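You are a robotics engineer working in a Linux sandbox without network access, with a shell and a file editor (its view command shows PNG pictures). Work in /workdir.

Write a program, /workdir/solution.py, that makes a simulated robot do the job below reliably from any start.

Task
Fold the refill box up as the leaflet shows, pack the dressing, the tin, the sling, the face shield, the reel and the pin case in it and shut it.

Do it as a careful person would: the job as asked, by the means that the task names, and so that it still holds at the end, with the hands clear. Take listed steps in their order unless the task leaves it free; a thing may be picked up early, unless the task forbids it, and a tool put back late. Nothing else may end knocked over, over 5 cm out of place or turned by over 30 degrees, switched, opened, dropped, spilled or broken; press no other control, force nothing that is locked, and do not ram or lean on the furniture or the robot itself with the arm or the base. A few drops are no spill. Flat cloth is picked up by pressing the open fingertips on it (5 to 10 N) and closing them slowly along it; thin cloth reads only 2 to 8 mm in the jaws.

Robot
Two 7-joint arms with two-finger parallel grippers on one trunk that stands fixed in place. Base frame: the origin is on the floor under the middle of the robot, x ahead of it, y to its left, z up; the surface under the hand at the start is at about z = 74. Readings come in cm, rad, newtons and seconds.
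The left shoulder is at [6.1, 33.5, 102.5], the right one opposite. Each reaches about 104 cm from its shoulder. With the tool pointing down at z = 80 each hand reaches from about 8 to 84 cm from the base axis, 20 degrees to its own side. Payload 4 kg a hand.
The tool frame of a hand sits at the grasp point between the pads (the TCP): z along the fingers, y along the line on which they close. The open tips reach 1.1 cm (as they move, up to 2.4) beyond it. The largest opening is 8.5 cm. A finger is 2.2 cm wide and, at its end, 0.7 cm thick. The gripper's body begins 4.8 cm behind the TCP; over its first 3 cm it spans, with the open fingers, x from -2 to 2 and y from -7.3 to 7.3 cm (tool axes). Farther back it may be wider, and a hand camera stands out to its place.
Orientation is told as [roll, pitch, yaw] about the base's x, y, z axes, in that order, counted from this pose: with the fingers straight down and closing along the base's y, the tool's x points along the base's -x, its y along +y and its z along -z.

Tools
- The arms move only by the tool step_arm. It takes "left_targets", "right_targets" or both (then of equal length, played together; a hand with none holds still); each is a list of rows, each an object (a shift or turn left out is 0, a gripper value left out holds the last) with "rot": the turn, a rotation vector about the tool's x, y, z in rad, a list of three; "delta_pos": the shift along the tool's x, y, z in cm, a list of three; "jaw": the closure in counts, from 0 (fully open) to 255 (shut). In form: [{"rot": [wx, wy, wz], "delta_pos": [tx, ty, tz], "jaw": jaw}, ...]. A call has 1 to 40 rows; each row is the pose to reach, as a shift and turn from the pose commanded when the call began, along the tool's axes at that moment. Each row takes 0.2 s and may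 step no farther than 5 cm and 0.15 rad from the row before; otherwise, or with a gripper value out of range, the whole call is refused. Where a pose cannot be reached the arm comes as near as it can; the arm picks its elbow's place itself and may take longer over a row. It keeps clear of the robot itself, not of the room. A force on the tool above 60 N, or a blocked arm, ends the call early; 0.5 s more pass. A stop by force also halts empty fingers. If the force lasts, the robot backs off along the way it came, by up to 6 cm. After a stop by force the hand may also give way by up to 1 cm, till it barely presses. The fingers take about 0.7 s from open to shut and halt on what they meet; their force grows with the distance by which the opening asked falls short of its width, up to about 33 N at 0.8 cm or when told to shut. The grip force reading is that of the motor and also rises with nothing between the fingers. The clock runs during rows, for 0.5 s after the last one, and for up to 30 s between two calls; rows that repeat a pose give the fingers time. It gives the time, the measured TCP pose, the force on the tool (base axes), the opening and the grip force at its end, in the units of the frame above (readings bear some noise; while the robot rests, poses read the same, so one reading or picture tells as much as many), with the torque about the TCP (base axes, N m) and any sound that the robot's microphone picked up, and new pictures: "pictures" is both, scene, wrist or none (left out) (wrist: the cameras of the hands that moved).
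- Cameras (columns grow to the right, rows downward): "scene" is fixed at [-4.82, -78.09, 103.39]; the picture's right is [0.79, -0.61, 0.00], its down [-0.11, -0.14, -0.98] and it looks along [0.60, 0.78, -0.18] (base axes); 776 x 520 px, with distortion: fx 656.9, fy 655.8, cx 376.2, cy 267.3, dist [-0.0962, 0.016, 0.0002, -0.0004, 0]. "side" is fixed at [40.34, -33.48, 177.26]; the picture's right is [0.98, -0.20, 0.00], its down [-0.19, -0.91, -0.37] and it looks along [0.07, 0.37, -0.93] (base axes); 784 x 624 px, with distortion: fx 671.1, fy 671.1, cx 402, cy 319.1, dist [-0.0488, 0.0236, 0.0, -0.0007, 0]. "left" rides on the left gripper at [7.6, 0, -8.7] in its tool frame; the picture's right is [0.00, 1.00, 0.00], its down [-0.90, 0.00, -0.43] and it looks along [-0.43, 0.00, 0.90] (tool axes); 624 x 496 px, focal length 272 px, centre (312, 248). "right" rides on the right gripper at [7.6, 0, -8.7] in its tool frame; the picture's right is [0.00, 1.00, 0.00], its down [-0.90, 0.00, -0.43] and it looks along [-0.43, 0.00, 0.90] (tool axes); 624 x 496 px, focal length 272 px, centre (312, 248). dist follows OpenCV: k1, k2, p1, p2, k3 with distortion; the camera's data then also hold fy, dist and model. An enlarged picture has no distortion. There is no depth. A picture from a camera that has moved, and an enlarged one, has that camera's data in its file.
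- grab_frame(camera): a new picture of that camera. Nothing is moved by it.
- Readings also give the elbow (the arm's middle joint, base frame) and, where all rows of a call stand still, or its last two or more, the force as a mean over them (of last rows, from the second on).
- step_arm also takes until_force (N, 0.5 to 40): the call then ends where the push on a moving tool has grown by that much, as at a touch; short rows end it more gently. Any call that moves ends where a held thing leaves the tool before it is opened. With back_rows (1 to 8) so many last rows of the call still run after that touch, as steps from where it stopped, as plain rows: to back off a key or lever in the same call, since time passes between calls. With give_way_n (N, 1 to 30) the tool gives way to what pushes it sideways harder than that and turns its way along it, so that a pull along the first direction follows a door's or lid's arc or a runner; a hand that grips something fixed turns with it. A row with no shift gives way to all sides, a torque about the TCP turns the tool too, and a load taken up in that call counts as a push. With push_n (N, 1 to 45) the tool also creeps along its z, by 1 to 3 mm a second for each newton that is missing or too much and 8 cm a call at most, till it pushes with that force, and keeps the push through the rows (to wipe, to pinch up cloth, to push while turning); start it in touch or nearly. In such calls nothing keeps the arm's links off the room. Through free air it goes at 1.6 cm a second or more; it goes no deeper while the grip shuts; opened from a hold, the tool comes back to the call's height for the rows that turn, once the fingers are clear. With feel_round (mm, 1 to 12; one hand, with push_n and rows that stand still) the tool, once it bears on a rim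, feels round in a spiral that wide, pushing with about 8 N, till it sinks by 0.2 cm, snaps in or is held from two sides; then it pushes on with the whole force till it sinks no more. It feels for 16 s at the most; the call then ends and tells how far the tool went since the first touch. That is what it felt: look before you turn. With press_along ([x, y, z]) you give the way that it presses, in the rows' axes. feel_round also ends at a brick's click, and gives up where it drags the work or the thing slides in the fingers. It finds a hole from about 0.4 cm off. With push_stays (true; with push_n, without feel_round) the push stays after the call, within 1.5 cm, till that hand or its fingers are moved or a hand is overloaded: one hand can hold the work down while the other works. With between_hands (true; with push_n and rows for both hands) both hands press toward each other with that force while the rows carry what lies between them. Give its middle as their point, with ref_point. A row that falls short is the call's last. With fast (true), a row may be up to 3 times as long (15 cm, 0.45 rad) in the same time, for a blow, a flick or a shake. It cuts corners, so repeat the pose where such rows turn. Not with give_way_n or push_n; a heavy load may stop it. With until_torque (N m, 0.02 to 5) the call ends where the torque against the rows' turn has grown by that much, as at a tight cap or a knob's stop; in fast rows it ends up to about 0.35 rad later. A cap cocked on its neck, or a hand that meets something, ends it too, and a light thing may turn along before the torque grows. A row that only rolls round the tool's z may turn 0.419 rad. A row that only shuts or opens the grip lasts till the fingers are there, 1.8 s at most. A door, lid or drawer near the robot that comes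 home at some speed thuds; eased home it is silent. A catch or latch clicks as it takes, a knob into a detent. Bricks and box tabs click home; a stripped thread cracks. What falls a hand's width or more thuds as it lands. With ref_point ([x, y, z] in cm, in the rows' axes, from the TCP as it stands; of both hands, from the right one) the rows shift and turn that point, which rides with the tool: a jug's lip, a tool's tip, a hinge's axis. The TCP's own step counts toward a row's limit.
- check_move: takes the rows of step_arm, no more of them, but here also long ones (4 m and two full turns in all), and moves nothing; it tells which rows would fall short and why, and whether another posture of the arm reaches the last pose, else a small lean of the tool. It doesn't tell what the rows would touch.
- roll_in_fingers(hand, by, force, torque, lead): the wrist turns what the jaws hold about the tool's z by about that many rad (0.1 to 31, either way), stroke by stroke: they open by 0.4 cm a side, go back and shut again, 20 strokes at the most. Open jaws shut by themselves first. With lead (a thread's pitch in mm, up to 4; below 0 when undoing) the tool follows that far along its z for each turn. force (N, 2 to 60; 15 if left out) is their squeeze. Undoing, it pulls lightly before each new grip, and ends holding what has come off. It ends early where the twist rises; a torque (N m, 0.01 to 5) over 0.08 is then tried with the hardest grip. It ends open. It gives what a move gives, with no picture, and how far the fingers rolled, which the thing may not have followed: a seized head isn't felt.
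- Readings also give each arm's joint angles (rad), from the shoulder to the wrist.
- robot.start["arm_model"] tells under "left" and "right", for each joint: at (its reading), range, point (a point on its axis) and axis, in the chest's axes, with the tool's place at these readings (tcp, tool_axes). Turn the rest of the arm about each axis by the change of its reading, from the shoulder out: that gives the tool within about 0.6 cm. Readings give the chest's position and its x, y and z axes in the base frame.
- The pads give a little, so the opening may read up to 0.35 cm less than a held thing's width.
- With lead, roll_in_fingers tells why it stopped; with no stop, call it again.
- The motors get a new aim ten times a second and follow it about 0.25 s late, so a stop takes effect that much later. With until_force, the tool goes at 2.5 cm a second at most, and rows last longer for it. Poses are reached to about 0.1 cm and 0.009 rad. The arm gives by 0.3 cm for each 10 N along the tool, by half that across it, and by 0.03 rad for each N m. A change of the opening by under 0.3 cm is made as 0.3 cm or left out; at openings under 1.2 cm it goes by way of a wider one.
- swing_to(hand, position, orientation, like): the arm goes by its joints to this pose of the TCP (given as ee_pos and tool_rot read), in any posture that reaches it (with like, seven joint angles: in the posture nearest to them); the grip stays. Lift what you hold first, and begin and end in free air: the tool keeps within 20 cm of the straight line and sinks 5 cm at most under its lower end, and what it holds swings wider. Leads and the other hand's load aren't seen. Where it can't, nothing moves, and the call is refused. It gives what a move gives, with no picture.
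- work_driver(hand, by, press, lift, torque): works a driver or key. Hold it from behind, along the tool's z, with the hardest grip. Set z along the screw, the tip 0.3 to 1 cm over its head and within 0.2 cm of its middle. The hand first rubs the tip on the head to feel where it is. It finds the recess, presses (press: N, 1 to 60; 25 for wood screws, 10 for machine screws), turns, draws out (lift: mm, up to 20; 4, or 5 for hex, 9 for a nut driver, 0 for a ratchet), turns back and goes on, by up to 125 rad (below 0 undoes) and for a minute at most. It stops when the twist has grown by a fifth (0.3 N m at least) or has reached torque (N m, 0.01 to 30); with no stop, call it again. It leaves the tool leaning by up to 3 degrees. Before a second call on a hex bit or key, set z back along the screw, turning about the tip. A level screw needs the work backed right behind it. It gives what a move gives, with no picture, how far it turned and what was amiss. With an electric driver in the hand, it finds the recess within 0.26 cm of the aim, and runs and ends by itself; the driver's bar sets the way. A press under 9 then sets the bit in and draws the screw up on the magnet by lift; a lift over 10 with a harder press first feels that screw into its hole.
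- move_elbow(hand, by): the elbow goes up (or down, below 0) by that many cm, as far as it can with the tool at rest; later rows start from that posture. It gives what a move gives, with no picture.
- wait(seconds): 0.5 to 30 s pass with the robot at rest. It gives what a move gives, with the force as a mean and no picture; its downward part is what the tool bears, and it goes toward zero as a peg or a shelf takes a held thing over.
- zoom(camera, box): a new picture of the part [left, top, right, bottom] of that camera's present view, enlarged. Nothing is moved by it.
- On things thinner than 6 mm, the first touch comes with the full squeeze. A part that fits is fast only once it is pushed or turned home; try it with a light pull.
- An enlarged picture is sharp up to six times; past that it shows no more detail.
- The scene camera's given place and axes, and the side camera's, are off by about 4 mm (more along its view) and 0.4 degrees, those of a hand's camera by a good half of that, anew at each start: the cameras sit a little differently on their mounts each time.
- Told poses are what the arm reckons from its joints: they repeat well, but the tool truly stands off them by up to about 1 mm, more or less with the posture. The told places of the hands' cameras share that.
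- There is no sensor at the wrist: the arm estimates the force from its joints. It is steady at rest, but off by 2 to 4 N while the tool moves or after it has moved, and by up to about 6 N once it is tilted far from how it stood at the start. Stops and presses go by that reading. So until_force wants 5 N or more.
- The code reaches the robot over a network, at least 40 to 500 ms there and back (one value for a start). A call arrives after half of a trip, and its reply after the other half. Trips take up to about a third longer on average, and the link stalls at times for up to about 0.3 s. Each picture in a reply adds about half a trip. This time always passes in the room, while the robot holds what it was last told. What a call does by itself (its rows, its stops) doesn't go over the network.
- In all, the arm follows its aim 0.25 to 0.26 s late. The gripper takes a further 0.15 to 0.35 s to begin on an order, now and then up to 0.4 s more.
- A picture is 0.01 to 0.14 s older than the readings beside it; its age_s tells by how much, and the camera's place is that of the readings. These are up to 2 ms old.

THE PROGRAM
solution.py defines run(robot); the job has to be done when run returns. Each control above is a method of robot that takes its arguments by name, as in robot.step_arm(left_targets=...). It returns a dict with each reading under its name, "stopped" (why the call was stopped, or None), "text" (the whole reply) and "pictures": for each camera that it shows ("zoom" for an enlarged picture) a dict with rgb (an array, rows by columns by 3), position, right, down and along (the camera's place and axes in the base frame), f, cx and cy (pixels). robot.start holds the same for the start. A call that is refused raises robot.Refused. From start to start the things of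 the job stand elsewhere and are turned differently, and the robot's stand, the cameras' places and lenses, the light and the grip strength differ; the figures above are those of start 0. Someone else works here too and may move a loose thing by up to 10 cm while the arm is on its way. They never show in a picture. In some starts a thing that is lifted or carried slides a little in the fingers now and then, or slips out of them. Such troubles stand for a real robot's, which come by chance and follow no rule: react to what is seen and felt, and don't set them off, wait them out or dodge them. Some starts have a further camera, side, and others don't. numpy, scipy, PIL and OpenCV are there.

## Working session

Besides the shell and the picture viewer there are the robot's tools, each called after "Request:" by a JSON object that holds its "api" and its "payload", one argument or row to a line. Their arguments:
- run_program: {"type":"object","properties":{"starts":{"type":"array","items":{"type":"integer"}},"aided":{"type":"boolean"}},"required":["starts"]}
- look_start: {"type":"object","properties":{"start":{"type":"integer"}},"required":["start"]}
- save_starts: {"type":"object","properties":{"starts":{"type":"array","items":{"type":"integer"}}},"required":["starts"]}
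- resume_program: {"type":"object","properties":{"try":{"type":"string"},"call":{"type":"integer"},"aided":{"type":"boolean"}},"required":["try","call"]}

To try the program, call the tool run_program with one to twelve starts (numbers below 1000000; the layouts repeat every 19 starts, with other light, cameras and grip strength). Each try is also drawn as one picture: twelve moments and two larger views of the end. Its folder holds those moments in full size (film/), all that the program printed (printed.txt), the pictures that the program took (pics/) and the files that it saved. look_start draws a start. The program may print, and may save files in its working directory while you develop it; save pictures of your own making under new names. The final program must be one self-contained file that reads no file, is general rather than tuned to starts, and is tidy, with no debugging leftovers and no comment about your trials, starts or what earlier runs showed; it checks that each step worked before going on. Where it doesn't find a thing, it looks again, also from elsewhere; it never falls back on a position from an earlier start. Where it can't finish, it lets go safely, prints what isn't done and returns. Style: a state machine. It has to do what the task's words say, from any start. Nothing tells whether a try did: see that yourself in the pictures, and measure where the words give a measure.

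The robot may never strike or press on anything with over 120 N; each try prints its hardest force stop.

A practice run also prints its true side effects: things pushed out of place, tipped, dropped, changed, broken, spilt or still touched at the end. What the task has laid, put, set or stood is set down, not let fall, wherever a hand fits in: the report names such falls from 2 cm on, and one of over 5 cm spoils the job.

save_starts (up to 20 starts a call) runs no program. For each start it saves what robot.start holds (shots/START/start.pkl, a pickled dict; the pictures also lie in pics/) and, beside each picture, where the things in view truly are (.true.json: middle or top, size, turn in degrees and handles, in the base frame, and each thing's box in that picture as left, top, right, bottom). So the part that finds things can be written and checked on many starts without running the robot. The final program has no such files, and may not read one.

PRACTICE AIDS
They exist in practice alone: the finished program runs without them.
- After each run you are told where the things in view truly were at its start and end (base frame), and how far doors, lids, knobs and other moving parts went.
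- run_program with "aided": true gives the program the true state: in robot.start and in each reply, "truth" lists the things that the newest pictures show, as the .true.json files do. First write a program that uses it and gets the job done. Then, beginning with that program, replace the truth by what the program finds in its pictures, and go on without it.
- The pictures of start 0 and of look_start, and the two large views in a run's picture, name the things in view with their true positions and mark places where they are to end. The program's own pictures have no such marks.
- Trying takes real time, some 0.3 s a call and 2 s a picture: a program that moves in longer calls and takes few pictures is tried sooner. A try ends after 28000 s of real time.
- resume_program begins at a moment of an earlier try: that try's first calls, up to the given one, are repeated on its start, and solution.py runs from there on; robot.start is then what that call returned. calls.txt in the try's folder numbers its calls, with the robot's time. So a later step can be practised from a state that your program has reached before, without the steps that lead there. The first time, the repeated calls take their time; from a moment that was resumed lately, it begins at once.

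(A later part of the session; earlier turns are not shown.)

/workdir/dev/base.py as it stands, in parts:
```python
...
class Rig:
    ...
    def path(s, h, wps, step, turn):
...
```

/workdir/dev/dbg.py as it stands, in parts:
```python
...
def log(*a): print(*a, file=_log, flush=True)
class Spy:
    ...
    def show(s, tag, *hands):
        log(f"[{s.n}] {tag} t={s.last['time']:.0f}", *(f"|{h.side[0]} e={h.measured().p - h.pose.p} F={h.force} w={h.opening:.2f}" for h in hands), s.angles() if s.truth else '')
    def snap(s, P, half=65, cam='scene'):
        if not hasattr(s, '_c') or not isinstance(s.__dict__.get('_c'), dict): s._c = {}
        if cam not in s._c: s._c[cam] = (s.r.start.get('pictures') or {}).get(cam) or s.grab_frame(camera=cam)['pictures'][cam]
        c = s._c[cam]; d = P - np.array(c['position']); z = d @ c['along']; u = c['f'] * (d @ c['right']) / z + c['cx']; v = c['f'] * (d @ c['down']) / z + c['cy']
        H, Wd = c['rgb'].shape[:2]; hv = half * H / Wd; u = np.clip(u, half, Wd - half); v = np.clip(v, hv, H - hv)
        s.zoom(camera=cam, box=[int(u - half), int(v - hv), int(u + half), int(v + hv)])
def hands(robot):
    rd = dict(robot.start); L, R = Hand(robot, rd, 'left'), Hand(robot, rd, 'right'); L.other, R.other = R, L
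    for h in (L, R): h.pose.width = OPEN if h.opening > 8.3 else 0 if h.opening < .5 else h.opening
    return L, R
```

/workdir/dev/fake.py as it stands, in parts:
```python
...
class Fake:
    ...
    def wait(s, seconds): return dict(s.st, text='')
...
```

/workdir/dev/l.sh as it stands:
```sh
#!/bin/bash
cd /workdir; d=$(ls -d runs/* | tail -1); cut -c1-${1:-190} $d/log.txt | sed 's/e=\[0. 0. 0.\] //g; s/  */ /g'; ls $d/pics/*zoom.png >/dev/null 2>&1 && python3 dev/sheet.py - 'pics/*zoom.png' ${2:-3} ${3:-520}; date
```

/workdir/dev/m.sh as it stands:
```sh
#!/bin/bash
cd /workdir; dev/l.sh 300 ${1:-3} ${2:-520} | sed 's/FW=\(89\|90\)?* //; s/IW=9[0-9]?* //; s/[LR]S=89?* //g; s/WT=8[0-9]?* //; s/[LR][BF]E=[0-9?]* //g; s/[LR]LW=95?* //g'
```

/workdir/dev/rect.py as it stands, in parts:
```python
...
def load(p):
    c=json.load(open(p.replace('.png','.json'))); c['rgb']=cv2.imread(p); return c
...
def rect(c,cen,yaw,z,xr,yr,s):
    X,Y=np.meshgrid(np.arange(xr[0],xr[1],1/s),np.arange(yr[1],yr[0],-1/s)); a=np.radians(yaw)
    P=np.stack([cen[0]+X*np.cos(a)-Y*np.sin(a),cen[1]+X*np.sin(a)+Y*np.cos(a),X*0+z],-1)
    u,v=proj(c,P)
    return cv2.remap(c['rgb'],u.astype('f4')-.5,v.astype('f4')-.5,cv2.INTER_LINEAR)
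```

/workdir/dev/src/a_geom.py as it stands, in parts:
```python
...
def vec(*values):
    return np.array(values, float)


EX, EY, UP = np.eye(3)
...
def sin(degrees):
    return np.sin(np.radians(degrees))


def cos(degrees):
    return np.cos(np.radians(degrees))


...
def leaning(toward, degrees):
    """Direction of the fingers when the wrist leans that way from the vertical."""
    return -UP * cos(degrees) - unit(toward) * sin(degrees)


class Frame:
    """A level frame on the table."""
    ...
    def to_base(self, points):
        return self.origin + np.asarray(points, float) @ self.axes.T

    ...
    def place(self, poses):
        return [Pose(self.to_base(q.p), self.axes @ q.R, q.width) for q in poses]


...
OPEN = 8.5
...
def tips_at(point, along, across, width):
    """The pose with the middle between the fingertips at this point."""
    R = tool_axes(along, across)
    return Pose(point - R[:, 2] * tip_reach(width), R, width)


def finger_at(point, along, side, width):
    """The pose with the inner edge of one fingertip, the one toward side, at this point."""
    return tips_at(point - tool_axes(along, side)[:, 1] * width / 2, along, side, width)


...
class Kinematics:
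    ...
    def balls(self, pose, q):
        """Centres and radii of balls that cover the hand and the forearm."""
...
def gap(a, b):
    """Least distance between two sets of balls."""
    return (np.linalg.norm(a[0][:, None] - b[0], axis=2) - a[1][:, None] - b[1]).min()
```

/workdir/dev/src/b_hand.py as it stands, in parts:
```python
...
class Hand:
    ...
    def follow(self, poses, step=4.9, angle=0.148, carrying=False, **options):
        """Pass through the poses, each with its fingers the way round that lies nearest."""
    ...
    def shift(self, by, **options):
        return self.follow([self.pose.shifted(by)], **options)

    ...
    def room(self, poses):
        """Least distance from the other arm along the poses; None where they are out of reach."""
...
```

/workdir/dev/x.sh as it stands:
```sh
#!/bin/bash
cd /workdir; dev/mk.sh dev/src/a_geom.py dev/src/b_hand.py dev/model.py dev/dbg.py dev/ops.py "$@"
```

```bash
cd /workdir && for f in e11 e12 e13 e19 e21 e22; do echo "## $f"; cat dev/$f.py; done; cat dev/mk.sh dev/fake.py; cat runs/040*/log.txt | cut -c1-260
```

```text
## e11
def run(robot):
    S = Spy(robot); L, R = hands(S); box = S.frame()
    ear = lambda h, sx, sy: crease(S, h, S.frame(), vec(sx * (13.8 if sy > 0 else 12.9), sy * 7.33, 0), sy * EY, 5.78, 8, over=172, dwell=0, narrow=5)
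    park(L, box)
    hold(S, R, box, -1.5, -1.5, vec(-.6, -.8, 0), 30, width=6)
    ear(L, 1, -1); ear(L, 1, 1); ear(L, -1, 1)
    park(L, box); release(R); park(R, box)
    hold(S, L, S.frame(), 3, 4.5, vec(.4, 1, 0), 30, width=5)
    ear(R, -1, -1)
    preroll(S, R, S.frame())
    fwset(S, R, S.frame())
    side(S, R, S.frame(), -1, -1)
    park(R, box); release(L); park(L, box)
    hold(S, R, S.frame(), -6, -1, vec(-1, -.3, 0), 20, width=5)
    side(S, L, S.frame(), 1, 2.5, back=False)
    straddle(S, L, S.frame())
    release(R)
    diagonal(S, R, S.frame())
## e12
def run(robot):
    S = Spy(robot); L, R = hands(S); box = S.frame(); h = R
    C = lambda *a: corner(box, *a)
    sn = lambda: S.snap(box.to_base(vec(-5, -6, 3)), 70)
    h.follow([C(-6.2, -7.5, 3.7, 60, 25, OPEN), C(-5, -7.5, 3.7, 90, 38, OPEN)], angle=.1); S.show(' c', h)
    d = [C(-5, -7.5, z, 90, l, w) for z, l, w in ((3.7, 40, 4.8), (3.2, 25, 4.2), (2.5, 15, 3.6), (2.0, 6, 2.4), (2.0, 0, 1.5), (2.0, 0, 1.1), (2, 0, .8))]
    for i, q in enumerate(d):
        h.follow(smooth(h.pose, q, 5) + [q]); S.show(' d%d' % i, h)
        if i > 1: sn()
    h.follow([C(-5, -8.2, 2.2, 90, 0, 3)] * 3); S.show(' open', h)
    h.shift(8 * UP); S.show(' up', h); sn()
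## e13
def run(robot):
    S = Spy(robot); L, R = hands(S); box = Frame(51.5, 19.05, 0); h = R
    C = lambda *a: corner(box, *a)
    sn = lambda: S.snap(box.to_base(vec(-5, -6, 3)), 70)
    h.pose.width = 0
    d = [C(-5, -7.45, z, 90, l, w) for z, l, w in ((1.8, 0, 0), (1.8, 6, 0), (1.8, 12, 0), (1.5, 6, 0), (1.2, 0, 0), (.8, 0, 0))]
    for i, q in enumerate(d):
        h.follow(smooth(h.pose, q, 3) + [q]); S.show(' d%d g=%.0f' % (i, S.last['right_grasp_force']), h)
    sn()
    h.follow([C(-5, -8.6, 1.7, 90, 0, 3)] * 3); S.show(' open', h)
    h.shift(8 * UP); S.show(' up', h); sn()
    L.pose.width = OPEN
    release(L); L.shift(vec(2, 0, 8)); S.show(' free', L); S.snap(box.to_base(vec(0, 0, 3)), 110, 'side')
## e19
def run(robot):
    S = Spy(robot); L, R = hands(S); box = S.frame()
    R.rest = R.pose; R.zero = vec(0, 0, 1.5); R.point = R.pose.tips()
    sn = lambda: S.snap(box.to_base(vec(0, -2, 6)), 90)
    down = lambda Q: Q if Q.R[2, 0] < 0 else Q.flipped()
    def T(y, z, lean=22):
        return down(box.place([tips_at(vec(0, y - 1.1 * cos(lean), z - 1.1 * sin(lean)), leaning(-EY, lean), EX, 4)])[0])
    release(R); R.shift(5 * UP); box = S.frame()
    R.travel([T(-6.1, 7.4)], either_way=False); zero = R.force
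    R.feel(-3 * UP, 6); S.show('  touch %s' % box.to_local(R.measured().tips()), R); bear(S, R, 12, zero)
    box = S.frame()
    Fk = lambda y, z, lean=15: down(box.place([tips_at(vec(0, y, z), leaning(EY, lean), EX, 4)])[0])
    co = lambda bw, ld: Fk(7.66 + 4.9 * cos(bw) + 14.45 * cos(bw + ld) + .6, 4.9 * sin(bw) + 14.45 * sin(bw + ld) - 2.2)
    L.travel([Fk(28.5, 8.3), Fk(28.5, 4), co(60, 14), down(fork(box, 90, 90, 9, 15))], height=14, either_way=False); S.show('L room %.1f' % L.planned, L)
    L.follow([Fk(23, 8.3)], step=2); S.show('flap', L)
    L.follow([Fk(28.5, 7.5), Fk(28.5, 4), Fk(25.5, 4.2)], step=2); S.show('behind', L)
    L.follow([co(*a) for a in ((20, 10), (30, 14), (45, 14), (60, 14))], step=2); S.show(' p', L)
    L.follow([fork(box, *a, 15) for a in ((75, 14, 12), (88, 16, 11.5), (90, 30, 10.5), (90, 45, 9.5))], step=2); S.show(' p', L)
    for ld in (58, 66, 72, 78, 82):
        L.follow([fork(box, 90, ld, 9, 15)], step=1); S.show(' ld%d' % ld, L, R)
    sn(); release(R, .5); R.follow([T(-10.5, 7), T(-18, 14)]); S.show(' away', L)
    for ld in (86, 90, 92, 95):
        L.follow([fork(box, 90, ld, 9, 15)], step=.5); S.show(' ld%d' % ld, L)
    sn()
    L.shift(vec(0, 0, 1), step=.3); S.show('up1', L); L.shift(vec(0, 0, 1), step=.3); S.show('up2', L); L.shift(vec(0, 0, 8), step=1); S.show('free', L); sn()
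    S.wait(seconds=5); L.shift(UP); S.show('later', L)
## e21
def run(robot):
    S = Spy(robot); L, R = hands(S); box = Frame(50.4, 19.2, -1)
    park(L, box)
    hold(S, R, box, 0, 15, vec(0, -1, 0), 34, width=5)
    crease(S, L, S.frame(), vec(10.2, 21.8, 0), EX, 4.1, 13, narrow=5)
    crease(S, L, S.frame(), vec(-10.2, 21.8, 0), -EX, 4.1, 13, narrow=5)
    flap(S, L, S.frame())
    L.shift(8 * UP); release(R); R.shift(10 * UP)
    rim(S, R, S.frame())
    backwall(S, L, S.frame())
    S.snap(box.to_base(vec(0, 8, 8)), 130)
## e22
def run(robot):
    S = Spy(robot); L, R = hands(S); box = S.frame()
    R.rest = R.pose; R.zero = vec(0, 0, 1.5); R.point = R.pose.tips()
    shut(S, L, R, box)
#!/bin/bash
cd /workdir; cat "$@" > solution.py; python3 -c "import ast;ast.parse(open('/workdir/solution.py').read())"
"""Kinematic stand-in for the robot: follows rows exactly, touches stop half way."""
import pickle, json, sys, os, numpy as np
from scipy.spatial.transform import Rotation as Rot
class Fake:
    class Refused(Exception): pass
    def __init__(s, k, M):
        s.start = pickle.load(open(f'/workdir/shots/{k}/start.pkl', 'rb')); s.M = M
        s.start['truth'] = json.load(open(f'/workdir/shots/{k}/pics/000_side.true.json'))['things']
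        s.st = dict(s.start); s.kin = {h: M.Kinematics(s.start, h) for h in ('left', 'right')}
    def step_arm(s, **kw):
        s.st['stopped'] = None
        for h in ('left', 'right'):
            rows = kw.get(h + '_targets')
            if not rows: continue
            assert len(rows) <= 40
            p = np.array(s.st[h + '_ee_pos']); R = Rot.from_euler('xyz', s.st[h + '_tool_rot']).as_matrix() @ s.M.TOOL_DOWN; q = np.array(s.st[h + '_joint angles'])
            for r in rows:
                d = np.array(r['delta_pos'])
                if 'until_force' in kw: d = d * .5; s.st['stopped'] = 'touch'
                P = s.M.Pose(p + R @ d, R @ Rot.from_rotvec(r['rot']).as_matrix(), 0)
                q2 = s.kin[h].solve(P, q)
                if q2 is None: print('  FAKE: short', h, P.p, q); break
                q = q2; s.st['time'] += .2
                s.st[h + '_ee_pos'] = P.p.tolist(); s.st[h + '_tool_rot'] = Rot.from_matrix(P.R @ s.M.TOOL_DOWN).as_euler('xyz').tolist(); s.st[h + '_joint angles'] = q.tolist(); s.st[h + '_grip_width'] = 8.5 * (1 - r['jaw'] / 255)
        s.st['time'] += .8
        return dict(s.st, text='')
    def zoom(s, **kw): return dict(text='')
    def wait(s, seconds): return dict(s.st, text='')
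if __name__ == '__main__':
    os.chdir('/workdir/tmp'); sys.path.insert(0, '/workdir'); import solution as M
    M.run(Fake(int(sys.argv[1]), M))
[1] L room 4.7 t=320 |l e=[ 0.01  0.01 -0.11] F=[-1.5 -0.7  0.4] w=0.68 FW=89 IW=93 LS=89 LF=50 RBE=88? RLW=95 RS=89 WT=86 box=[51.2, 19.3, 74.1],-2,0
[2]  p t=324 |l e=[-0.02  0.02  0.1 ] F=[-1.3  0.9  1.8] w=0.64 BW=90 FW=89 IW=93 LLW=94 LS=89? L=24 LF=50 RBE=88? RLW=95 RS=89? WT=87 box=[51.2, 19.3, 74.2],-2,0
[3]  rolled t=329 |l e=[0.03 0.   0.12] F=[-2.4 -0.5  2.7] w=8.52 BW=90 FW=89 IW=92 LBE=90 LLW=94? LS=89? L=38 LF=50 RBE=90 RLW=95? RS=89? WT=87 box=[51.2, 19.3, 74.1],-2,0
[4]  caged t=331 |l e=[-0.02  0.    0.07] F=[-2.4  2.   2. ] w=8.56 BW=90 FW=89 IW=92 LBE=90 LLW=94? LS=89? L=63 LF=50 RBE=90 RLW=95? RS=89? WT=87 box=[51.2, 19.3, 74.2],-2,0
   release [ 1.2  0.9 13.3] [ 0.01 -0.01  0.  ]
   released [ 0.08  0.05 -0.2 ]
[8]  R off t=335 |l e=[ 0.02 -0.02  0.1 ] F=[-2.7  1.3  2.6] w=8.52 BW=90 FW=89 IW=92? LBE=90 LLW=94? LS=89? L=62 LF=50 RBE=90 RLW=95 RS=89? WT=87 box=[51.3, 19.2, 74.1],-2,0
[9]  R over t=336 |r e=[ 0.13  0.08 -0.14] F=[ 0.3 -0.4  1.1] w=3.96 BW=90 FW=89 IW=92 LBE=90 LLW=94? LS=89? L=62 LF=51 RBE=90 RLW=95? RS=89? WT=87 box=[51.3, 19.1, 74.1],-2,0
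[10]  tuck t=338 |l e=[0.01 0.03 0.02] F=[-2.5  0.4 -0.3] w=8.52 |r e=[ 0.13  0.09 -0.06] F=[-0.3 -1.3  3.1] w=3.96 BW=90 FW=89 IW=92 LBE=90 LLW=94? LS=89? L=66 LF=61 RBE=90 RLW=95? RS=89? WT=87 box=[51.3, 19.5, 74.1],-2,0
[11]  tuck t=339 |l e=[-0.    0.05  0.03] F=[-2.6  2.  -0.5] w=8.52 |r e=[ 0.11  0.05 -0.08] F=[ 0.7 -2.8  2.9] w=4.00 BW=90 FW=89 IW=92 LBE=90 LLW=94? LS=89? L=67 LF=80 RBE=90 RLW=95? RS=89? WT=87 box=[51.3, 19.6, 74.1],-2,0
[12]  tuck t=340 |l e=[0.02 0.15 0.02] F=[-2.5  3.3 -0.8] w=8.52 |r e=[ 0.11 -0.09 -0.02] F=[ 0.3 -5.1  4. ] w=4.00 BW=88 FW=89 IW=92 LBE=90 LLW=94? LS=89? L=69 LF=102 RBE=90 RLW=95? RS=89? WT=87 box=[51.3, 19.6, 74.1],-2,0
[14]  L71 t=342 |l e=[0.08 0.15 0.23] F=[-2.   4.4  2.7] w=8.56 |r e=[ 0.11 -0.1  -0.28] F=[ 0.9 -4.2  1.2] w=4.00 BW=88 FW=89 IW=92 LBE=90 LLW=94? LS=89? L=70 LF=104 RBE=90 RLW=95? RS=89? WT=87 box=[51.3, 19.5, 74.1],-2,0
[15]  tuck t=344 |l e=[0.07 0.16 0.12] F=[-3.2  3.8  1. ] w=8.52 |r e=[ 0.1  -0.   -0.09] F=[ 0.8 -2.8  3.3] w=4.00 BW=88 FW=89 IW=92 LBE=89 LLW=94? LS=89? L=74 LF=104 RBE=89 RLW=95? RS=89? WT=87 box=[51.3, 19.5, 74.1],-2,0
[16]  L76 t=345 |l e=[0.05 0.11 0.32] F=[-1.5  3.9  4.5] w=8.56 |r e=[ 0.08 -0.11 -0.35] F=[ 1.  -2.8  0.6] w=3.96 BW=88 FW=89 IW=92 LBE=90 LLW=94? LS=89? L=75 LF=104 RBE=90 RLW=95? RS=89? WT=87 box=[51.3, 19.4, 74.1],-2,0
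[18]  away t=349 |l e=[-0.01 -0.06  0.22] F=[-1.3  0.5  3.5] w=8.52 BW=87 FW=89? IW=92? LBE=89 LLW=94 LS=89? L=77 LF=90 RBE=89 RLW=95 RS=89? WT=87 box=[51.3, 19.0, 74.1],-2,0
[19]  lean15 t=350 |l e=[ 0.04 -0.03  1.05] F=[-4.6  2.3 17.5] w=8.64 BW=86 FW=89? IW=92? LBE=89 LLW=94 LS=89? L=78 LF=89 RBE=89 RLW=95 RS=89? WT=88 box=[51.3, 19.0, 74.1],-2,0
[20]  lean9 t=352 |l e=[ 0.07 -0.44  1.78] F=[-7.1 -1.3 30.5] w=8.56 BW=86 FW=89? IW=92? LBE=89 LLW=94 LS=89? L=78 LF=89 RBE=89 RLW=95 RS=89? WT=90 box=[51.3, 19.0, 74.1],-2,0
[21]  lean6 t=353 |l e=[ 0.08 -0.75  2.  ] F=[-8.7 -4.9 34.8] w=8.48 BW=86 FW=89? IW=92? LBE=89 LLW=94 LS=89? L=78 LF=89 RBE=89 RLW=95 RS=89? WT=91 box=[51.3, 19.0, 74.1],-2,0
[24] up1 t=362 |l e=[ 0.14 -0.45  1.41] F=[-5.7 -3.6 23. ] w=8.64 BW=86 FW=89? IW=92? LBE=89 LLW=93 LS=89? L=79 LF=89 RBE=89 RLW=94 RS=89? WT=93 box=[51.3, 19.0, 74.1],-2,0
[25] up2 t=364 |l e=[ 0.13 -0.3   0.54] F=[-1.  -3.4  7.4] w=8.68 BW=86 FW=89? IW=92? LBE=89 LLW=93 LS=89? L=78 LF=89 RBE=89 RLW=94 RS=89? WT=93 box=[51.3, 19.0, 74.1],-2,0
[26] free t=366 |l e=[-0.02  0.03  0.06] F=[-2.3 -0.2 -1.8] w=8.52 BW=86 FW=89? IW=92? LBE=89 LLW=93 LS=89? L=78 LF=89 RBE=89 RLW=94 RS=89? WT=93 box=[51.2, 19.0, 74.1],-2,0
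[29] later t=378 |l e=[0.04 0.02 0.  ] F=[-1.   0.3  0. ] w=8.52 BW=86 FW=89? IW=92? LBE=89 LLW=93 LS=89? L=78 LF=89 RBE=89 RLW=94 RS=89? WT=93 box=[51.2, 19.0, 74.1],-2,0
```

View /workdir/start0/pics/000_side.png

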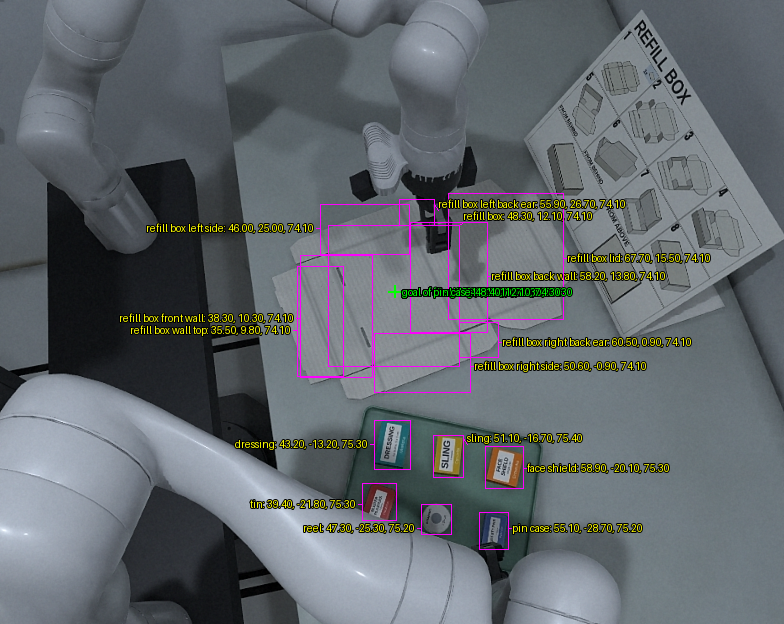

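```bash
cd /workdir && cat > dev/e23.py <<'EOF'
def run(robot):
    S = Spy(robot); L, R = hands(S); box = Frame(51.3, 19.2, -2)
    sn = lambda: S.snap(box.to_base(vec(0, -2, 6)), 90)
    cage = lambda lean, y=7.87: box.place([finger_at(vec(0, y, 3.8), leaning(EY, lean), EY, OPEN)])[0]
    def T(y, z, lean=35): return box.place([tips_at(vec(0, y - 1.1 * cos(lean), z - 1.1 * sin(lean)), leaning(-EY, lean), EX, 4)])[0]
    log('camera dirs', box.axes.T @ L.pose.R[:, 0], box.axes.T @ R.pose.R[:, 0], gap(L.arm.balls(L.pose, L.joints), R.arm.balls(R.pose, R.joints)))
    log(R.room([T(-6, 6.4, 25)]))
    R.follow([T(-6.0, 6.5, 25)], step=.6, angle=.06); S.show(' tuck', L, R)
    for lean, y in ((22, -6.0), (19, -6.15), (16, -6.35)):
        R.follow([T(y, 6.5, 25)], step=.6)
        L.follow([cage(lean)], angle=.04); S.show(' lean%d' % lean, L, R)
    sn()
    R.follow([T(-9, 7.5), T(-16, 14)], step=2); S.show(' away', L)
    for lean in (12, 9, 6):
        L.follow([cage(lean)], angle=.04); S.show(' lean%d' % lean, L)
    S.wait(seconds=6); sn()
    L.shift(box.axes @ vec(0, .5, .8), step=.3); S.show('up1', L); L.shift(vec(0, 0, 1), step=.3); S.show('up2', L); L.shift(vec(0, 0, 8), step=1); S.show('free', L); sn()
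    S.wait(seconds=10); L.shift(UP); S.show('later', L)
EOF
dev/x.sh dev/e23.py; sed -n 155,166p runs/040*/calls.txt | cut -c1-150
```

```text
155 334.9 s step_arm
156 336.4 s step_arm
157 337.8 s step_arm
158 339.1 s step_arm
159 340.5 s step_arm
160 340.9 s zoom
161 342.5 s step_arm
162 343.8 s step_arm
163 345.2 s step_arm
164 345.5 s zoom
165 348.7 s step_arm
166 350.3 s step_arm
```

Request:
{"api": "resume_program", "payload": {
  "try": "040_start10",
  "call": 162,
  "aided": true
}}

```text
start 10: the program ran to its end; ended at 386 s after 21 calls; force stops 0; side effects: none; picture: runs/041_start10/film.png
truly, at the start (base frame, cm): refill box middle [51.7, 18.5, 74.1], turned -1.0 degrees; dressing middle [55.0, -10.3, 75.3], turned 68.0 degrees; refill box inside top [51.7, 18.7, 74.3], turned -1.0 degrees; tin middle [51.2, -18.8, 75.3], turned 61.0 degrees; sling middle [62.9, -13.7, 75.4], turned 71.0 degrees; face shield middle [70.8, -17.2, 75.3], turned 63.0 degrees; reel middle [59.1, -22.3, 75.2], turned 64.0 degrees; pin case middle [66.9, -25.8, 75.2], turned 67.0 degrees; refill box left front ear middle [38.5, 8.4, 74.1], turned to -0.0 degrees (shut 90.0, open 0.0); refill tray middle [61.0, -18.0, 74.6], turned 66.0 degrees; refill box front wall middle [51.6, 8.4, 74.1], turned to -0.0 degrees (shut 90.0, open 0.0); refill box left side middle [38.6, 18.7, 74.1], turned to 0.0 degrees (shut 90.0, open 0.0); refill box wall top middle [51.6, 5.6, 74.1], turned to -0.0 degrees (shut 90.0, open 0.0); refill box inner wall middle [51.5, 2.9, 74.1], turned to -0.0 degrees (shut 90.0, open 0.0); refill box left back ear middle [38.8, 28.7, 74.1], turned to 0.0 degrees (shut 90.0, open 0.0); refill box back wall middle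 [51.9, 28.6, 74.1], turned to -0.0 degrees (shut 90.0, open 0.0)
truly, at the end (base frame, cm): refill box middle [51.2, 18.6, 74.1], turned -2.0 degrees; dressing middle [55.0, -10.3, 75.3], turned 68.0 degrees; refill box inside top [51.2, 18.7, 74.3], turned -2.0 degrees; tin middle [51.2, -18.8, 75.3], turned 61.0 degrees; sling middle [62.9, -13.7, 75.4], turned 71.0 degrees; face shield middle [70.8, -17.2, 75.3], turned 63.0 degrees; reel middle [59.1, -22.3, 75.2], turned 64.0 degrees; pin case middle [66.9, -25.8, 75.2], turned 67.0 degrees; refill box lid middle [51.2, 19.3, 78.8], turned to 94.7 degrees (shut 90.0, open 0.0); refill box back wall middle [51.5, 26.3, 76.6], turned to 87.6 degrees (shut 90.0, open 0.0); refill box wall top middle [50.9, 11.2, 79.1], turned to 87.1 degrees (shut 90.0, open 0.0); refill box left back ear middle [43.6, 26.2, 76.6], turned to 89.6 degrees (shut 90.0, open 0.0); refill box front wall middle [50.9, 10.9, 76.6], turned to 89.4 degrees (shut 90.0, open 0.0); refill box right back ear middle [59.4, 25.6, 76.6], turned to 89.6 degrees (shut 90.0, open 0.0); refill box inner wall middle [51.0, 11.6, 76.7], turned to 92.2 degrees (shut 90.0, open 0.0); refill box lid flap middle [51.0, 12.1, 76.5], turned to 84.9 degrees (shut 90.0, open 0.0)
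truly, parts that move: refill box left front ear turns from 90 (shut) to 0 (open) degrees: -0 at the start, -0 to -0 on the way, -0 at the end; refill box front wall turns from 90 (shut) to 0 (open) degrees: -0 at the start, -0 to 89.4 on the way, 89.4 at the end; refill box left side turns from 90 (shut) to 0 (open) degrees: 0 at the start, 0 to 89 on the way, 89 at the end; refill box wall top turns from 90 (shut) to 0 (open) degrees: -0 at the start, -0 to 87.1 on the way, 87.1 at the end; refill box inner wall turns from 90 (shut) to 0 (open) degrees: -0 at the start, -0 to 92.7 on the way, 92.2 at the end; refill box left back ear turns from 90 (shut) to 0 (open) degrees: 0 at the start, 0 to 90.3 on the way, 89.6 at the end; refill box back wall turns from 90 (shut) to 0 (open) degrees: -0 at the start, -0 to 90.5 on the way, 87.6 at the end; refill box lid flap turns from 90 (shut) to 0 (open) degrees: 50.2 at the start, 50.1 to 104 on the way, 84.9 at the end
```

```bash
cd /workdir && dev/m.sh
```

```text
camera dirs [ 1. -0. -0.] [0.01 0.82 0.57] 5.991120213068211
5.054509815559161
[1] tuck t=345 |l e=[ 0.01 -0.04 0. ] F=[-2.9 3.1 0.3] w=8.52 |r e=[ 0.03 -0.07 -0.11] F=[ 0.9 -1.8 2.7] w=4.00 BW=88 L=75 LF=100 box=[51.4, 19.5, 74.1],-2,0
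[3] lean22 t=348 |l e=[-0.04 0.04 0.17] F=[-2.3 3.7 2.6] w=8.56 |r e=[-0. -0.16 -0.3 ] F=[ 1.4 -3.1 -0.3] w=3.96 BW=90 L=75 LF=103 box=[51.4, 19.4, 74.1],-2,0
[5] lean19 t=350 |l e=[-0.02 -0.01 0.25] F=[-3. 4.3 6.4] w=8.56 |r e=[-0.03 -0.19 -0.37] F=[ 0.8 -3.3 -0.6] w=3.96 BW=90 L=77 LF=101 box=[51.4, 19.3, 74.1],-2,0
[7] lean16 t=352 |l e=[0.02 0.01 0.25] F=[-0.9 5.2 3.9] w=8.60 |r e=[-0.03 -0.17 -0.35] F=[ 0.7 -2.4 0. ] w=3.96 BW=89 L=81 LF=95 box=[51.4, 19.3, 74.1],-2,0
[10] away t=356 |l e=[-0.12 -0.2 0.05] F=[-1.8 0.5 2. ] w=8.52 BW=87 LLW=94 L=85 LF=92 box=[51.3, 18.7, 74.1],-2,0
[11] lean12 t=358 |l e=[-0.1 -0.18 -0.02] F=[-1.3 0.5 1.5] w=8.52 BW=87 LLW=94 L=89 LF=90 box=[51.3, 18.7, 74.1],-2,0
[12] lean9 t=359 |l e=[-0.14 -0.21 0.05] F=[-1.1 0.7 2.7] w=8.52 BW=87 LLW=94 L=92 LF=88 RLW=94 box=[51.2, 18.6, 74.1],-2,0
[13] lean6 t=360 |l e=[-0.12 -0.22 0.06] F=[-1. -0.2 3.2] w=8.52 BW=88 LLW=94 L=94 LF=86 RLW=94 box=[51.2, 18.6, 74.1],-2,0
[16] up1 t=369 |l e=[-0.14 -0.21 -0.07] F=[-1. -1.7 -1. ] w=8.52 BW=88 LLW=94 L=95 LF=85 RLW=94 box=[51.2, 18.6, 74.1],-2,0
[17] up2 t=371 |l e=[-0.13 -0.27 -0.06] F=[-1.7 -0.7 -1.7] w=8.52 BW=88 LLW=94 L=95 LF=85 RLW=94 box=[51.2, 18.6, 74.1],-2,0
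[18] free t=373 |l e=[-0.21 -0.23 -0.04] F=[-0.4 -0.7 -1. ] w=8.52 BW=88 LLW=94 L=95 LF=85? RLW=94? box=[51.2, 18.6, 74.1],-2,0
[21] later t=386 |l e=[-0.19 -0.18 -0.09] F=[-1.1 -0.8 -1.5] w=8.52 BW=88 LLW=94? L=95 LF=85 RLW=94? box=[51.2, 18.6, 74.1],-2,0
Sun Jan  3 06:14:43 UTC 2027
```

View /workdir/tmp/b.png

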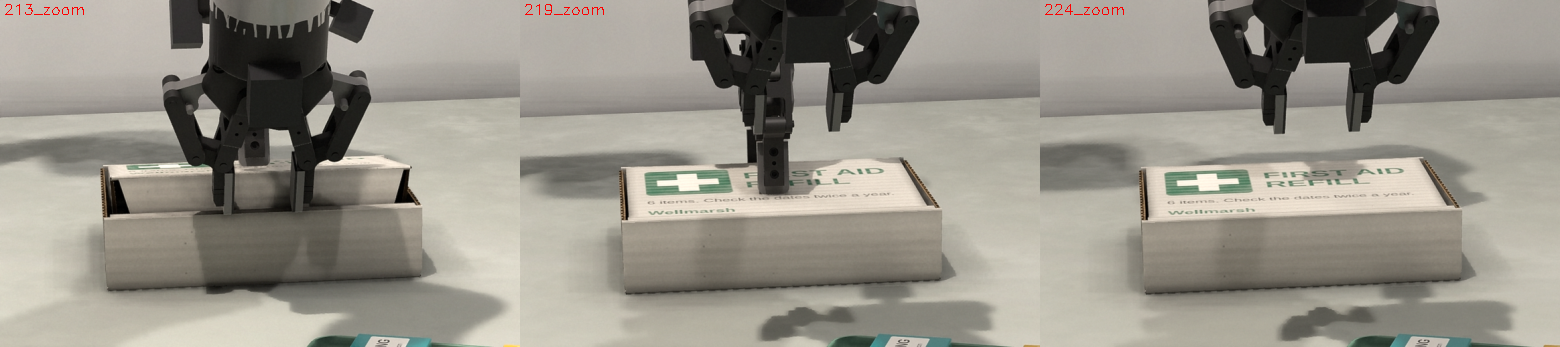

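```bash
cd /workdir && cat dev/sheet.py dev/rect.py; python3 - <<'EOF'
import cv2, numpy as np
ims=[cv2.resize(cv2.imread(f'shots/{k}/pics/000_left.png'),(390,310),interpolation=cv2.INTER_AREA) for k in range(19)]
for k,i in enumerate(ims): cv2.putText(i,str(k),(4,16),0,.6,(0,0,255),2)
ims.append(ims[0]*0)
cv2.imwrite('tmp/a.png',np.vstack([np.hstack(ims[r*5:r*5+5]) for r in range(4)]))
EOF
```

```text
import sys,glob,cv2,numpy as np
d=sys.argv[1] if len(sys.argv)>1 and sys.argv[1]!='-' else sorted(glob.glob('/workdir/runs/*'))[-1]
pat=sys.argv[2] if len(sys.argv)>2 else 'pics/*zoom.png'
cols=int(sys.argv[3]) if len(sys.argv)>3 else 3
w=int(sys.argv[4]) if len(sys.argv)>4 else 520
fs=sorted(glob.glob(d+'/'+pat))
if len(sys.argv)>5: fs=eval('fs['+sys.argv[5]+']')
ims=[]
for f in fs:
    im=cv2.imread(f); im=cv2.convertScaleAbs(im,alpha=min(2.5,215/np.percentile(im,97)))
    im=cv2.resize(im,(w,int(w*im.shape[0]/im.shape[1])),interpolation=cv2.INTER_AREA); cv2.putText(im,f.split('/')[-1][:-4],(3,14),0,.5,(0,0,255),1); ims.append(im)
H=max(i.shape[0] for i in ims); ims=[np.pad(i,((0,H-i.shape[0]),(0,0),(0,0))) for i in ims]
while len(ims)%cols: ims.append(ims[0]*0)
cv2.imwrite('/workdir/tmp/b.png',np.vstack([np.hstack(ims[i:i+cols]) for i in range(0,len(ims),cols)]))
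import json,cv2,numpy as np,sys,glob
def load(p):
    c=json.load(open(p.replace('.png','.json'))); c['rgb']=cv2.imread(p); return c
def proj(c,P):
    d=P-np.array(c['position']); z=d@np.array(c['along'])
    x=d@np.array(c['right'])/z; y=d@np.array(c['down'])/z
    if 'dist' in c:
        k1,k2,p1,p2,k3=c['dist']; r=x*x+y*y; f=1+k1*r+k2*r*r
        x,y=x*f+2*p1*x*y+p2*(r+2*x*x),y*f+p1*(r+2*y*y)+2*p2*x*y
    return c['f']*x+c['cx'],c.get('fy',c['f'])*y+c['cy']
def rect(c,cen,yaw,z,xr,yr,s):
    X,Y=np.meshgrid(np.arange(xr[0],xr[1],1/s),np.arange(yr[1],yr[0],-1/s)); a=np.radians(yaw)
    P=np.stack([cen[0]+X*np.cos(a)-Y*np.sin(a),cen[1]+X*np.sin(a)+Y*np.cos(a),X*0+z],-1)
    u,v=proj(c,P)
    return cv2.remap(c['rgb'],u.astype('f4')-.5,v.astype('f4')-.5,cv2.INTER_LINEAR)
```

View /workdir/tmp/a.png

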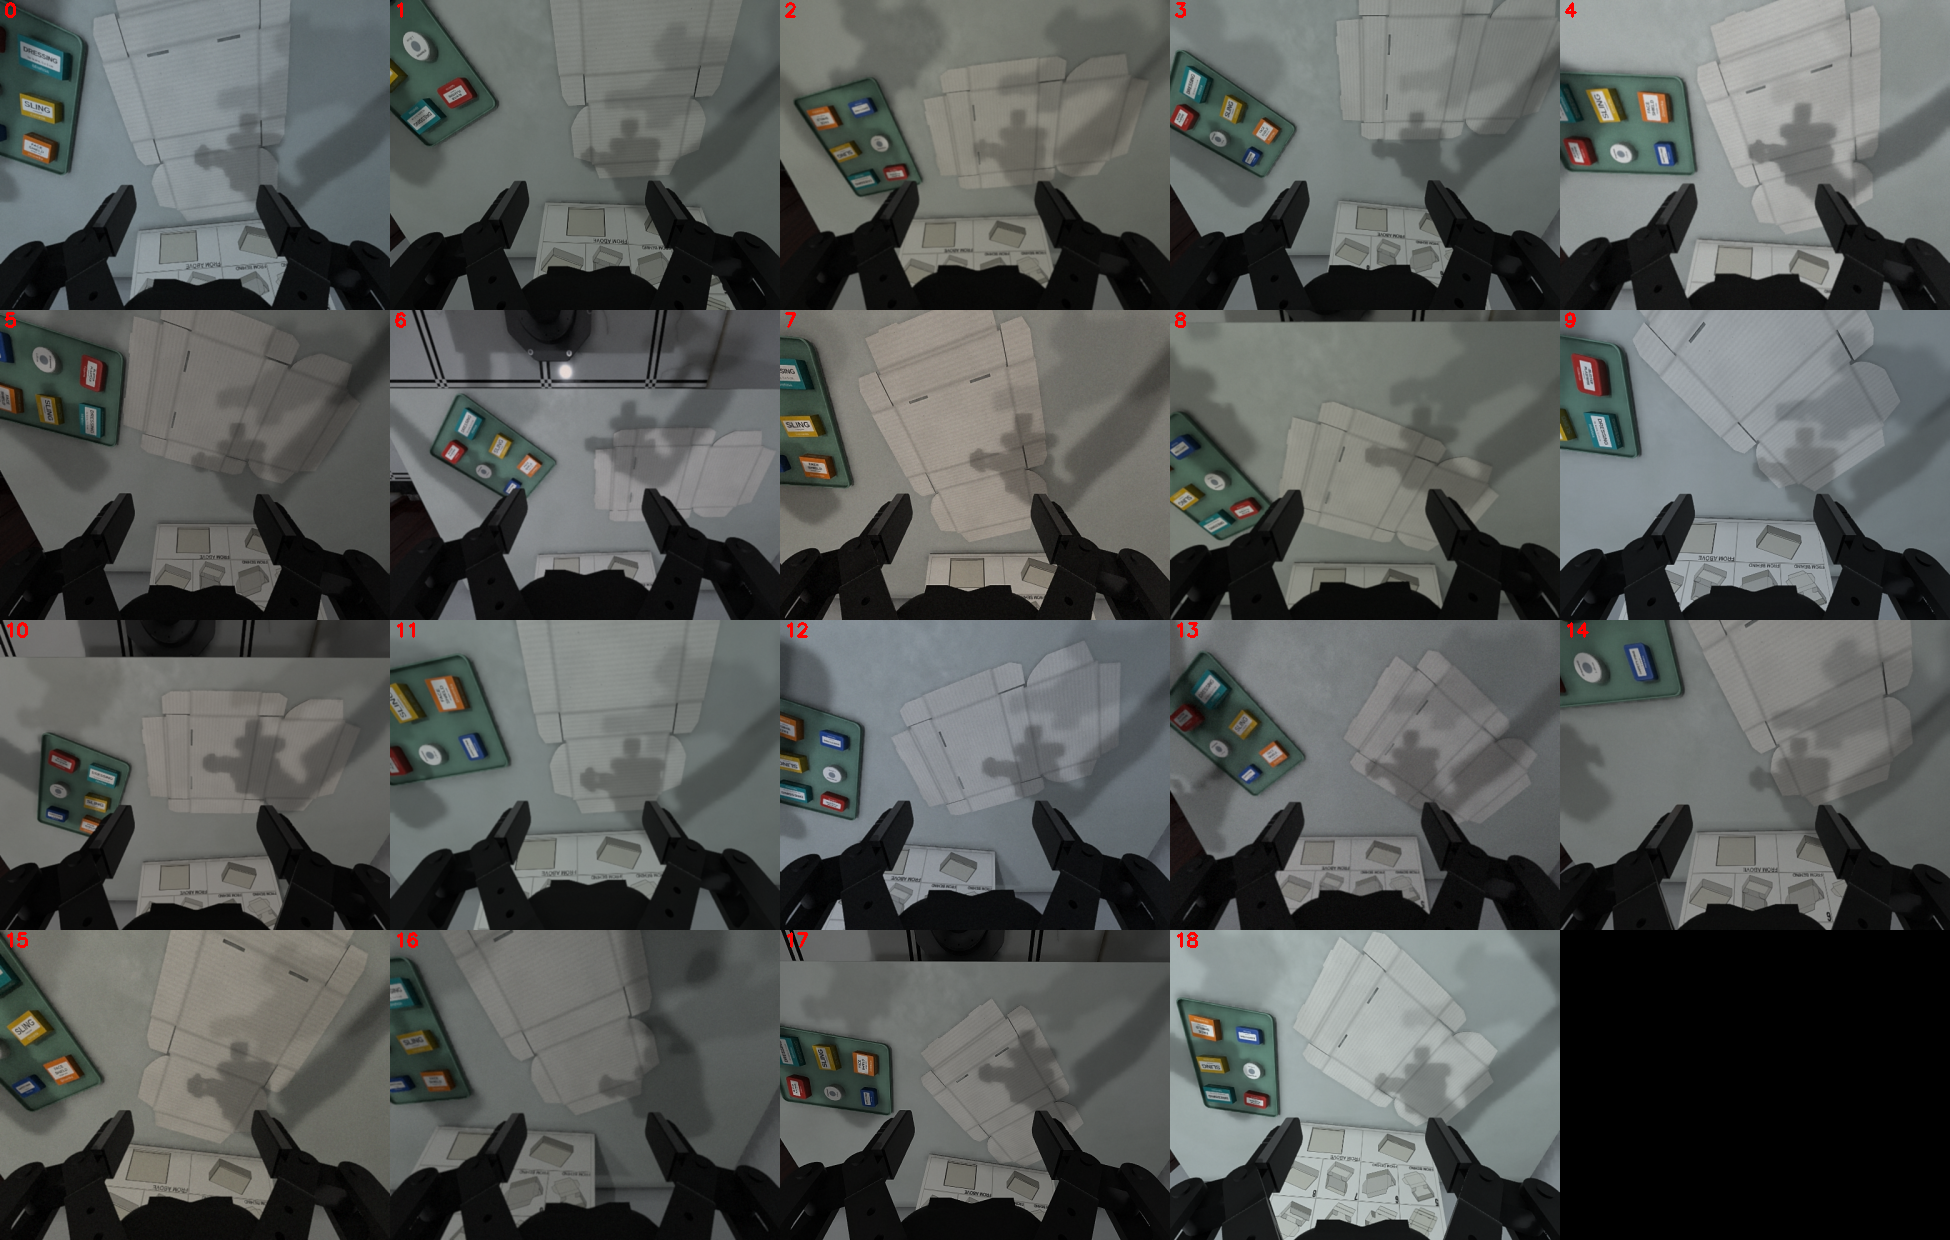

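```bash
cd /workdir && cat tmp/walls.py | head -40; python3 - <<'EOF'
import json,glob
for k in (0,6):
    for f in sorted(glob.glob(f'shots/{k}/pics/*.true.json')):
        t=json.load(open(f)); print(f,[x['name'] for x in t['things']])
t=json.load(open('shots/6/pics/000_scene.true.json'))
for x in t['things']:
    if 'box' not in x['name'] or x['name']=='refill box': print(x)
import os
print([k for k in range(19) if os.path.exists(f'shots/{k}/pics/000_side.png')])
EOF
```

```text
import sys,os; sys.path.insert(0,'dev')
from rect import *
ims=[]
for k in range(19):
    c=load(f'shots/{k}/pics/000_scene.png')
    im=rect(c,(0,0),0,74.0,(0,130),(-70,130),2.0)
    im=cv2.convertScaleAbs(im,alpha=200/np.percentile(im,95))
    for y in range(-50,130,25): cv2.line(im,(0,int((130-y)*2)),(12,int((130-y)*2)),(0,0,255),1); cv2.putText(im,str(y),(13,int((130-y)*2)+4),0,.35,(0,0,255),1)
    for x in range(25,130,25): cv2.line(im,(x*2,0),(x*2,10),(0,0,255),1)
    cv2.putText(im,f"{k} cam {np.round(c['position']).astype(int)}",(40,390),0,.45,(255,0,0),1); ims.append(im)
ims+=[ims[0]*0]*2
cv2.imwrite('tmp/a.png',np.vstack([np.hstack(ims[i:i+7]) for i in range(0,21,7)]))
shots/0/pics/000_left.true.json ['refill box', 'dressing', 'refill box inside', 'tin', 'sling', 'face shield', 'reel', 'pin case', 'refill box back wall', 'refill box right side', 'refill box right back ear', 'refill box front wall', 'refill box lid', 'refill box left side', 'refill box left back ear', 'refill box wall top']
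shots/0/pics/000_right.true.json ['refill box', 'dressing', 'refill box inside', 'tin', 'sling', 'face shield', 'reel', 'pin case', 'refill box back wall', 'refill box right side', 'refill box right back ear', 'refill box front wall', 'refill box lid', 'refill box left side', 'refill box left back ear', 'refill box wall top']
shots/0/pics/000_scene.true.json ['refill box', 'dressing', 'refill box inside', 'tin', 'sling', 'face shield', 'reel', 'pin case', 'refill box back wall', 'refill box right side', 'refill box right back ear', 'refill box front wall', 'refill box lid', 'refill box left side', 'refill box left back ear', 'refill box wall top']
shots/0/pics/000_side.true.json ['refill box', 'dressing', 'refill box inside', 'tin', 'sling', 'face shield', 'reel', 'pin case', 'refill box back wall', 'refill box right side', 'refill box right back ear', 'refill box front wall', 'refill box lid', 'refill box left side', 'refill box left back ear', 'refill box wall top']
shots/6/pics/000_left.true.json ['refill box', 'dressing', 'refill box inside', 'tin', 'sling', 'face shield', 'reel', 'pin case', 'refill tray', 'refill box left front ear', 'refill box inner wall', 'refill box wall top', 'refill box front wall', 'refill box left side']
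shots/6/pics/000_right.true.json ['refill box', 'dressing', 'refill box inside', 'tin', 'sling', 'face shield', 'reel', 'pin case', 'refill tray', 'refill box left front ear', 'refill box inner wall', 'refill box wall top', 'refill box front wall', 'refill box left side']
shots/6/pics/000_scene.true.json ['refill box', 'dressing', 'refill box inside', 'tin', 'sling', 'face shield', 'reel', 'pin case', 'refill tray', 'refill box left front ear', 'refill box inner wall', 'refill box wall top', 'refill box front wall', 'refill box left side']
shots/6/pics/000_side.true.json ['refill box', 'dressing', 'refill box inside', 'tin', 'sling', 'face shield', 'reel', 'pin case', 'refill tray', 'refill box left front ear', 'refill box inner wall', 'refill box wall top', 'refill box front wall', 'refill box left side']
{'name': 'refill box', 'centre': [59.9, 40.0, 74.1], 'size': [21.3, 15.3, 0.3], 'yaw': 1.0, 'tilt': 0, 'foot_top_z': [74.0, 74.3], 'box': [302, 209, 415, 255]}
{'name': 'dressing', 'centre': [43.3, -9.2, 75.3], 'size': [6.6, 4.4, 1.8], 'yaw': 142.0, 'tilt': 0, 'foot_top_z': [74.4, 76.2], 'box': [284, 389, 352, 440]}
{'name': 'tin', 'centre': [50.4, -15.2, 75.3], 'size': [5.8, 4.0, 1.8], 'yaw': 135.0, 'tilt': 0, 'foot_top_z': [74.4, 76.2], 'box': [361, 415, 419, 464]}
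{'name': 'sling', 'centre': [48.8, -2.6, 75.4], 'size': [5.6, 3.8, 2.0], 'yaw': 145.0, 'tilt': 0, 'foot_top_z': [74.4, 76.4], 'box': [326, 353, 378, 392]}
{'name': 'face shield', 'centre': [54.3, 4.0, 75.3], 'size': [5.0, 4.6, 1.9], 'yaw': 137.0, 'tilt': 0, 'foot_top_z': [74.4, 76.3], 'box': [358, 319, 405, 357]}
{'name': 'reel', 'centre': [56.0, -8.7, 75.2], 'size': [4.2, 4.2, 1.7], 'yaw': 138.0, 'tilt': 0, 'foot_top_z': [74.4, 76.1], 'box': [403, 378, 437, 411]}
{'name': 'pin case', 'centre': [61.5, -2.1, 75.2], 'size': [5.0, 3.4, 1.7], 'yaw': 141.0, 'tilt': 0, 'foot_top_z': [74.4, 76.1], 'box': [424, 341, 466, 372]}
{'name': 'refill tray', 'centre': [52.4, -5.6, 74.6], 'size': [20.0, 28.0, 1.3], 'yaw': 140.0, 'tilt': 0, 'foot_top_z': [74.0, 75.3], 'box': [258, 311, 493, 492]}
[0, 1, 2, 3, 4, 5, 6, 7, 8, 9, 10, 11, 12, 13, 14, 15, 16, 17, 18]
```

```bash
cd /workdir && cat > dev/layouts.py <<'EOF'
import sys; sys.path.insert(0,'/workdir/dev')
from rect import *
def truth(k):
    d={}
    for f in sorted(glob.glob(f'/workdir/shots/{k}/pics/*.true.json')):
        for x in json.load(open(f))['things']: d[x['name']]=x
    return d
EOF
python3 - <<'EOF'
import sys; sys.path.insert(0,'dev')
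from layouts import *
ims=[]
for k in range(19):
    c=load(f'shots/{k}/pics/000_side.png'); t=truth(k)
    s=2.6
    im=rect(c,(0,0),0,74.0,(0,115),(-50,85),s)
    im=cv2.convertScaleAbs(im,alpha=200/np.percentile(im,95))
    for y in range(-40,85,20): cv2.line(im,(0,int((85-y)*s)),(12,int((85-y)*s)),(0,0,255),1); cv2.putText(im,str(y),(13,int((85-y)*s)+4),0,.35,(0,0,255),1)
    for x in range(20,115,20): cv2.line(im,(int(x*s),0),(int(x*s),10),(0,0,255),1)
    cv2.putText(im,f"{k}",(40,30),0,.7,(255,0,0),2); ims.append(im)
    P=np.array([t[n]['centre'][:2] for n in ('dressing','tin','sling','face shield','reel','pin case')])
    print(k,t['refill box']['centre'][:2],t['refill box']['yaw'],P.mean(0).round(1),t.get('refill tray',{}).get('centre'),t.get('refill tray',{}).get('yaw'), 'items ymax',P[:,1].max())
ims+=[ims[0]*0]*2
cv2.imwrite('tmp/a.png',np.vstack([np.hstack(ims[i:i+7]) for i in range(0,21,7)]))
EOF
```

```text
0 [48.3, 12.1] -80.0 [ 49.2 -21. ] None None items ymax -13.2
1 [38.1, 17.8] -86.0 [ 44. -25.] [44.0, -25.0, 74.6] -62.0 items ymax -16.8
2 [49.1, 21.9] 6.0 [ 52.1 -12.9] [52.1, -12.9, 74.6] -76.0 items ymax -6.3
3 [36.8, 24.6] 0.0 [ 47.8 -22.2] [47.9, -22.2, 74.6] 141.0 items ymax -12.5
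4 [45.7, 12.1] -73.0 [ 48.  -22.3] None None items ymax -13.6
5 [46.8, 22.5] -16.0 [ 43.7 -10.7] [43.7, -10.7, 74.6] -16.0 items ymax -1.1
6 [59.9, 40.0] 1.0 [52.4 -5.6] [52.4, -5.6, 74.6] 140.0 items ymax 4.0
7 [49.8, 19.3] -73.0 [ 49. -15.] [49.0, -15.0, 74.6] 86.0 items ymax -9.7
8 [65.3, 18.0] -20.0 [ 65. -18.] None None items ymax -9.9
9 [38.7, 14.6] -48.0 [ 47. -22.] None None items ymax -12.8
10 [51.7, 18.5] -1.0 [ 61. -18.] [61.0, -18.0, 74.6] 66.0 items ymax -10.3
11 [40.0, 17.2] -86.0 [ 51.4 -19.3] [51.4, -19.3, 74.6] -170.0 items ymax -10.0
12 [55.8, 21.2] 19.0 [ 59.  -18.4] [59.0, -18.4, 74.6] -109.0 items ymax -11.1
13 [48.2, 28.1] -35.0 [ 45.8 -18.1] [45.7, -18.1, 74.6] 126.0 items ymax -9.3
14 [38.9, 20.6] -64.0 [ 37.1 -15.5] None None items ymax -6.5
15 [41.7, 33.5] -110.0 [46.9 -9.2] [46.9, -9.3, 74.6] 113.0 items ymax -1.6
16 [38.5, 29.7] -69.0 [51.6 -3.4] [51.6, -3.4, 74.6] 95.0 items ymax 2.0
17 [57.1, 13.4] -54.0 [ 53.7 -27.5] [53.7, -27.5, 74.6] 170.0 items ymax -18.2
18 [48.2, 36.1] -36.0 [55.1 -0.2] [55.1, -0.2, 74.6] -100.0 items ymax 5.9
```

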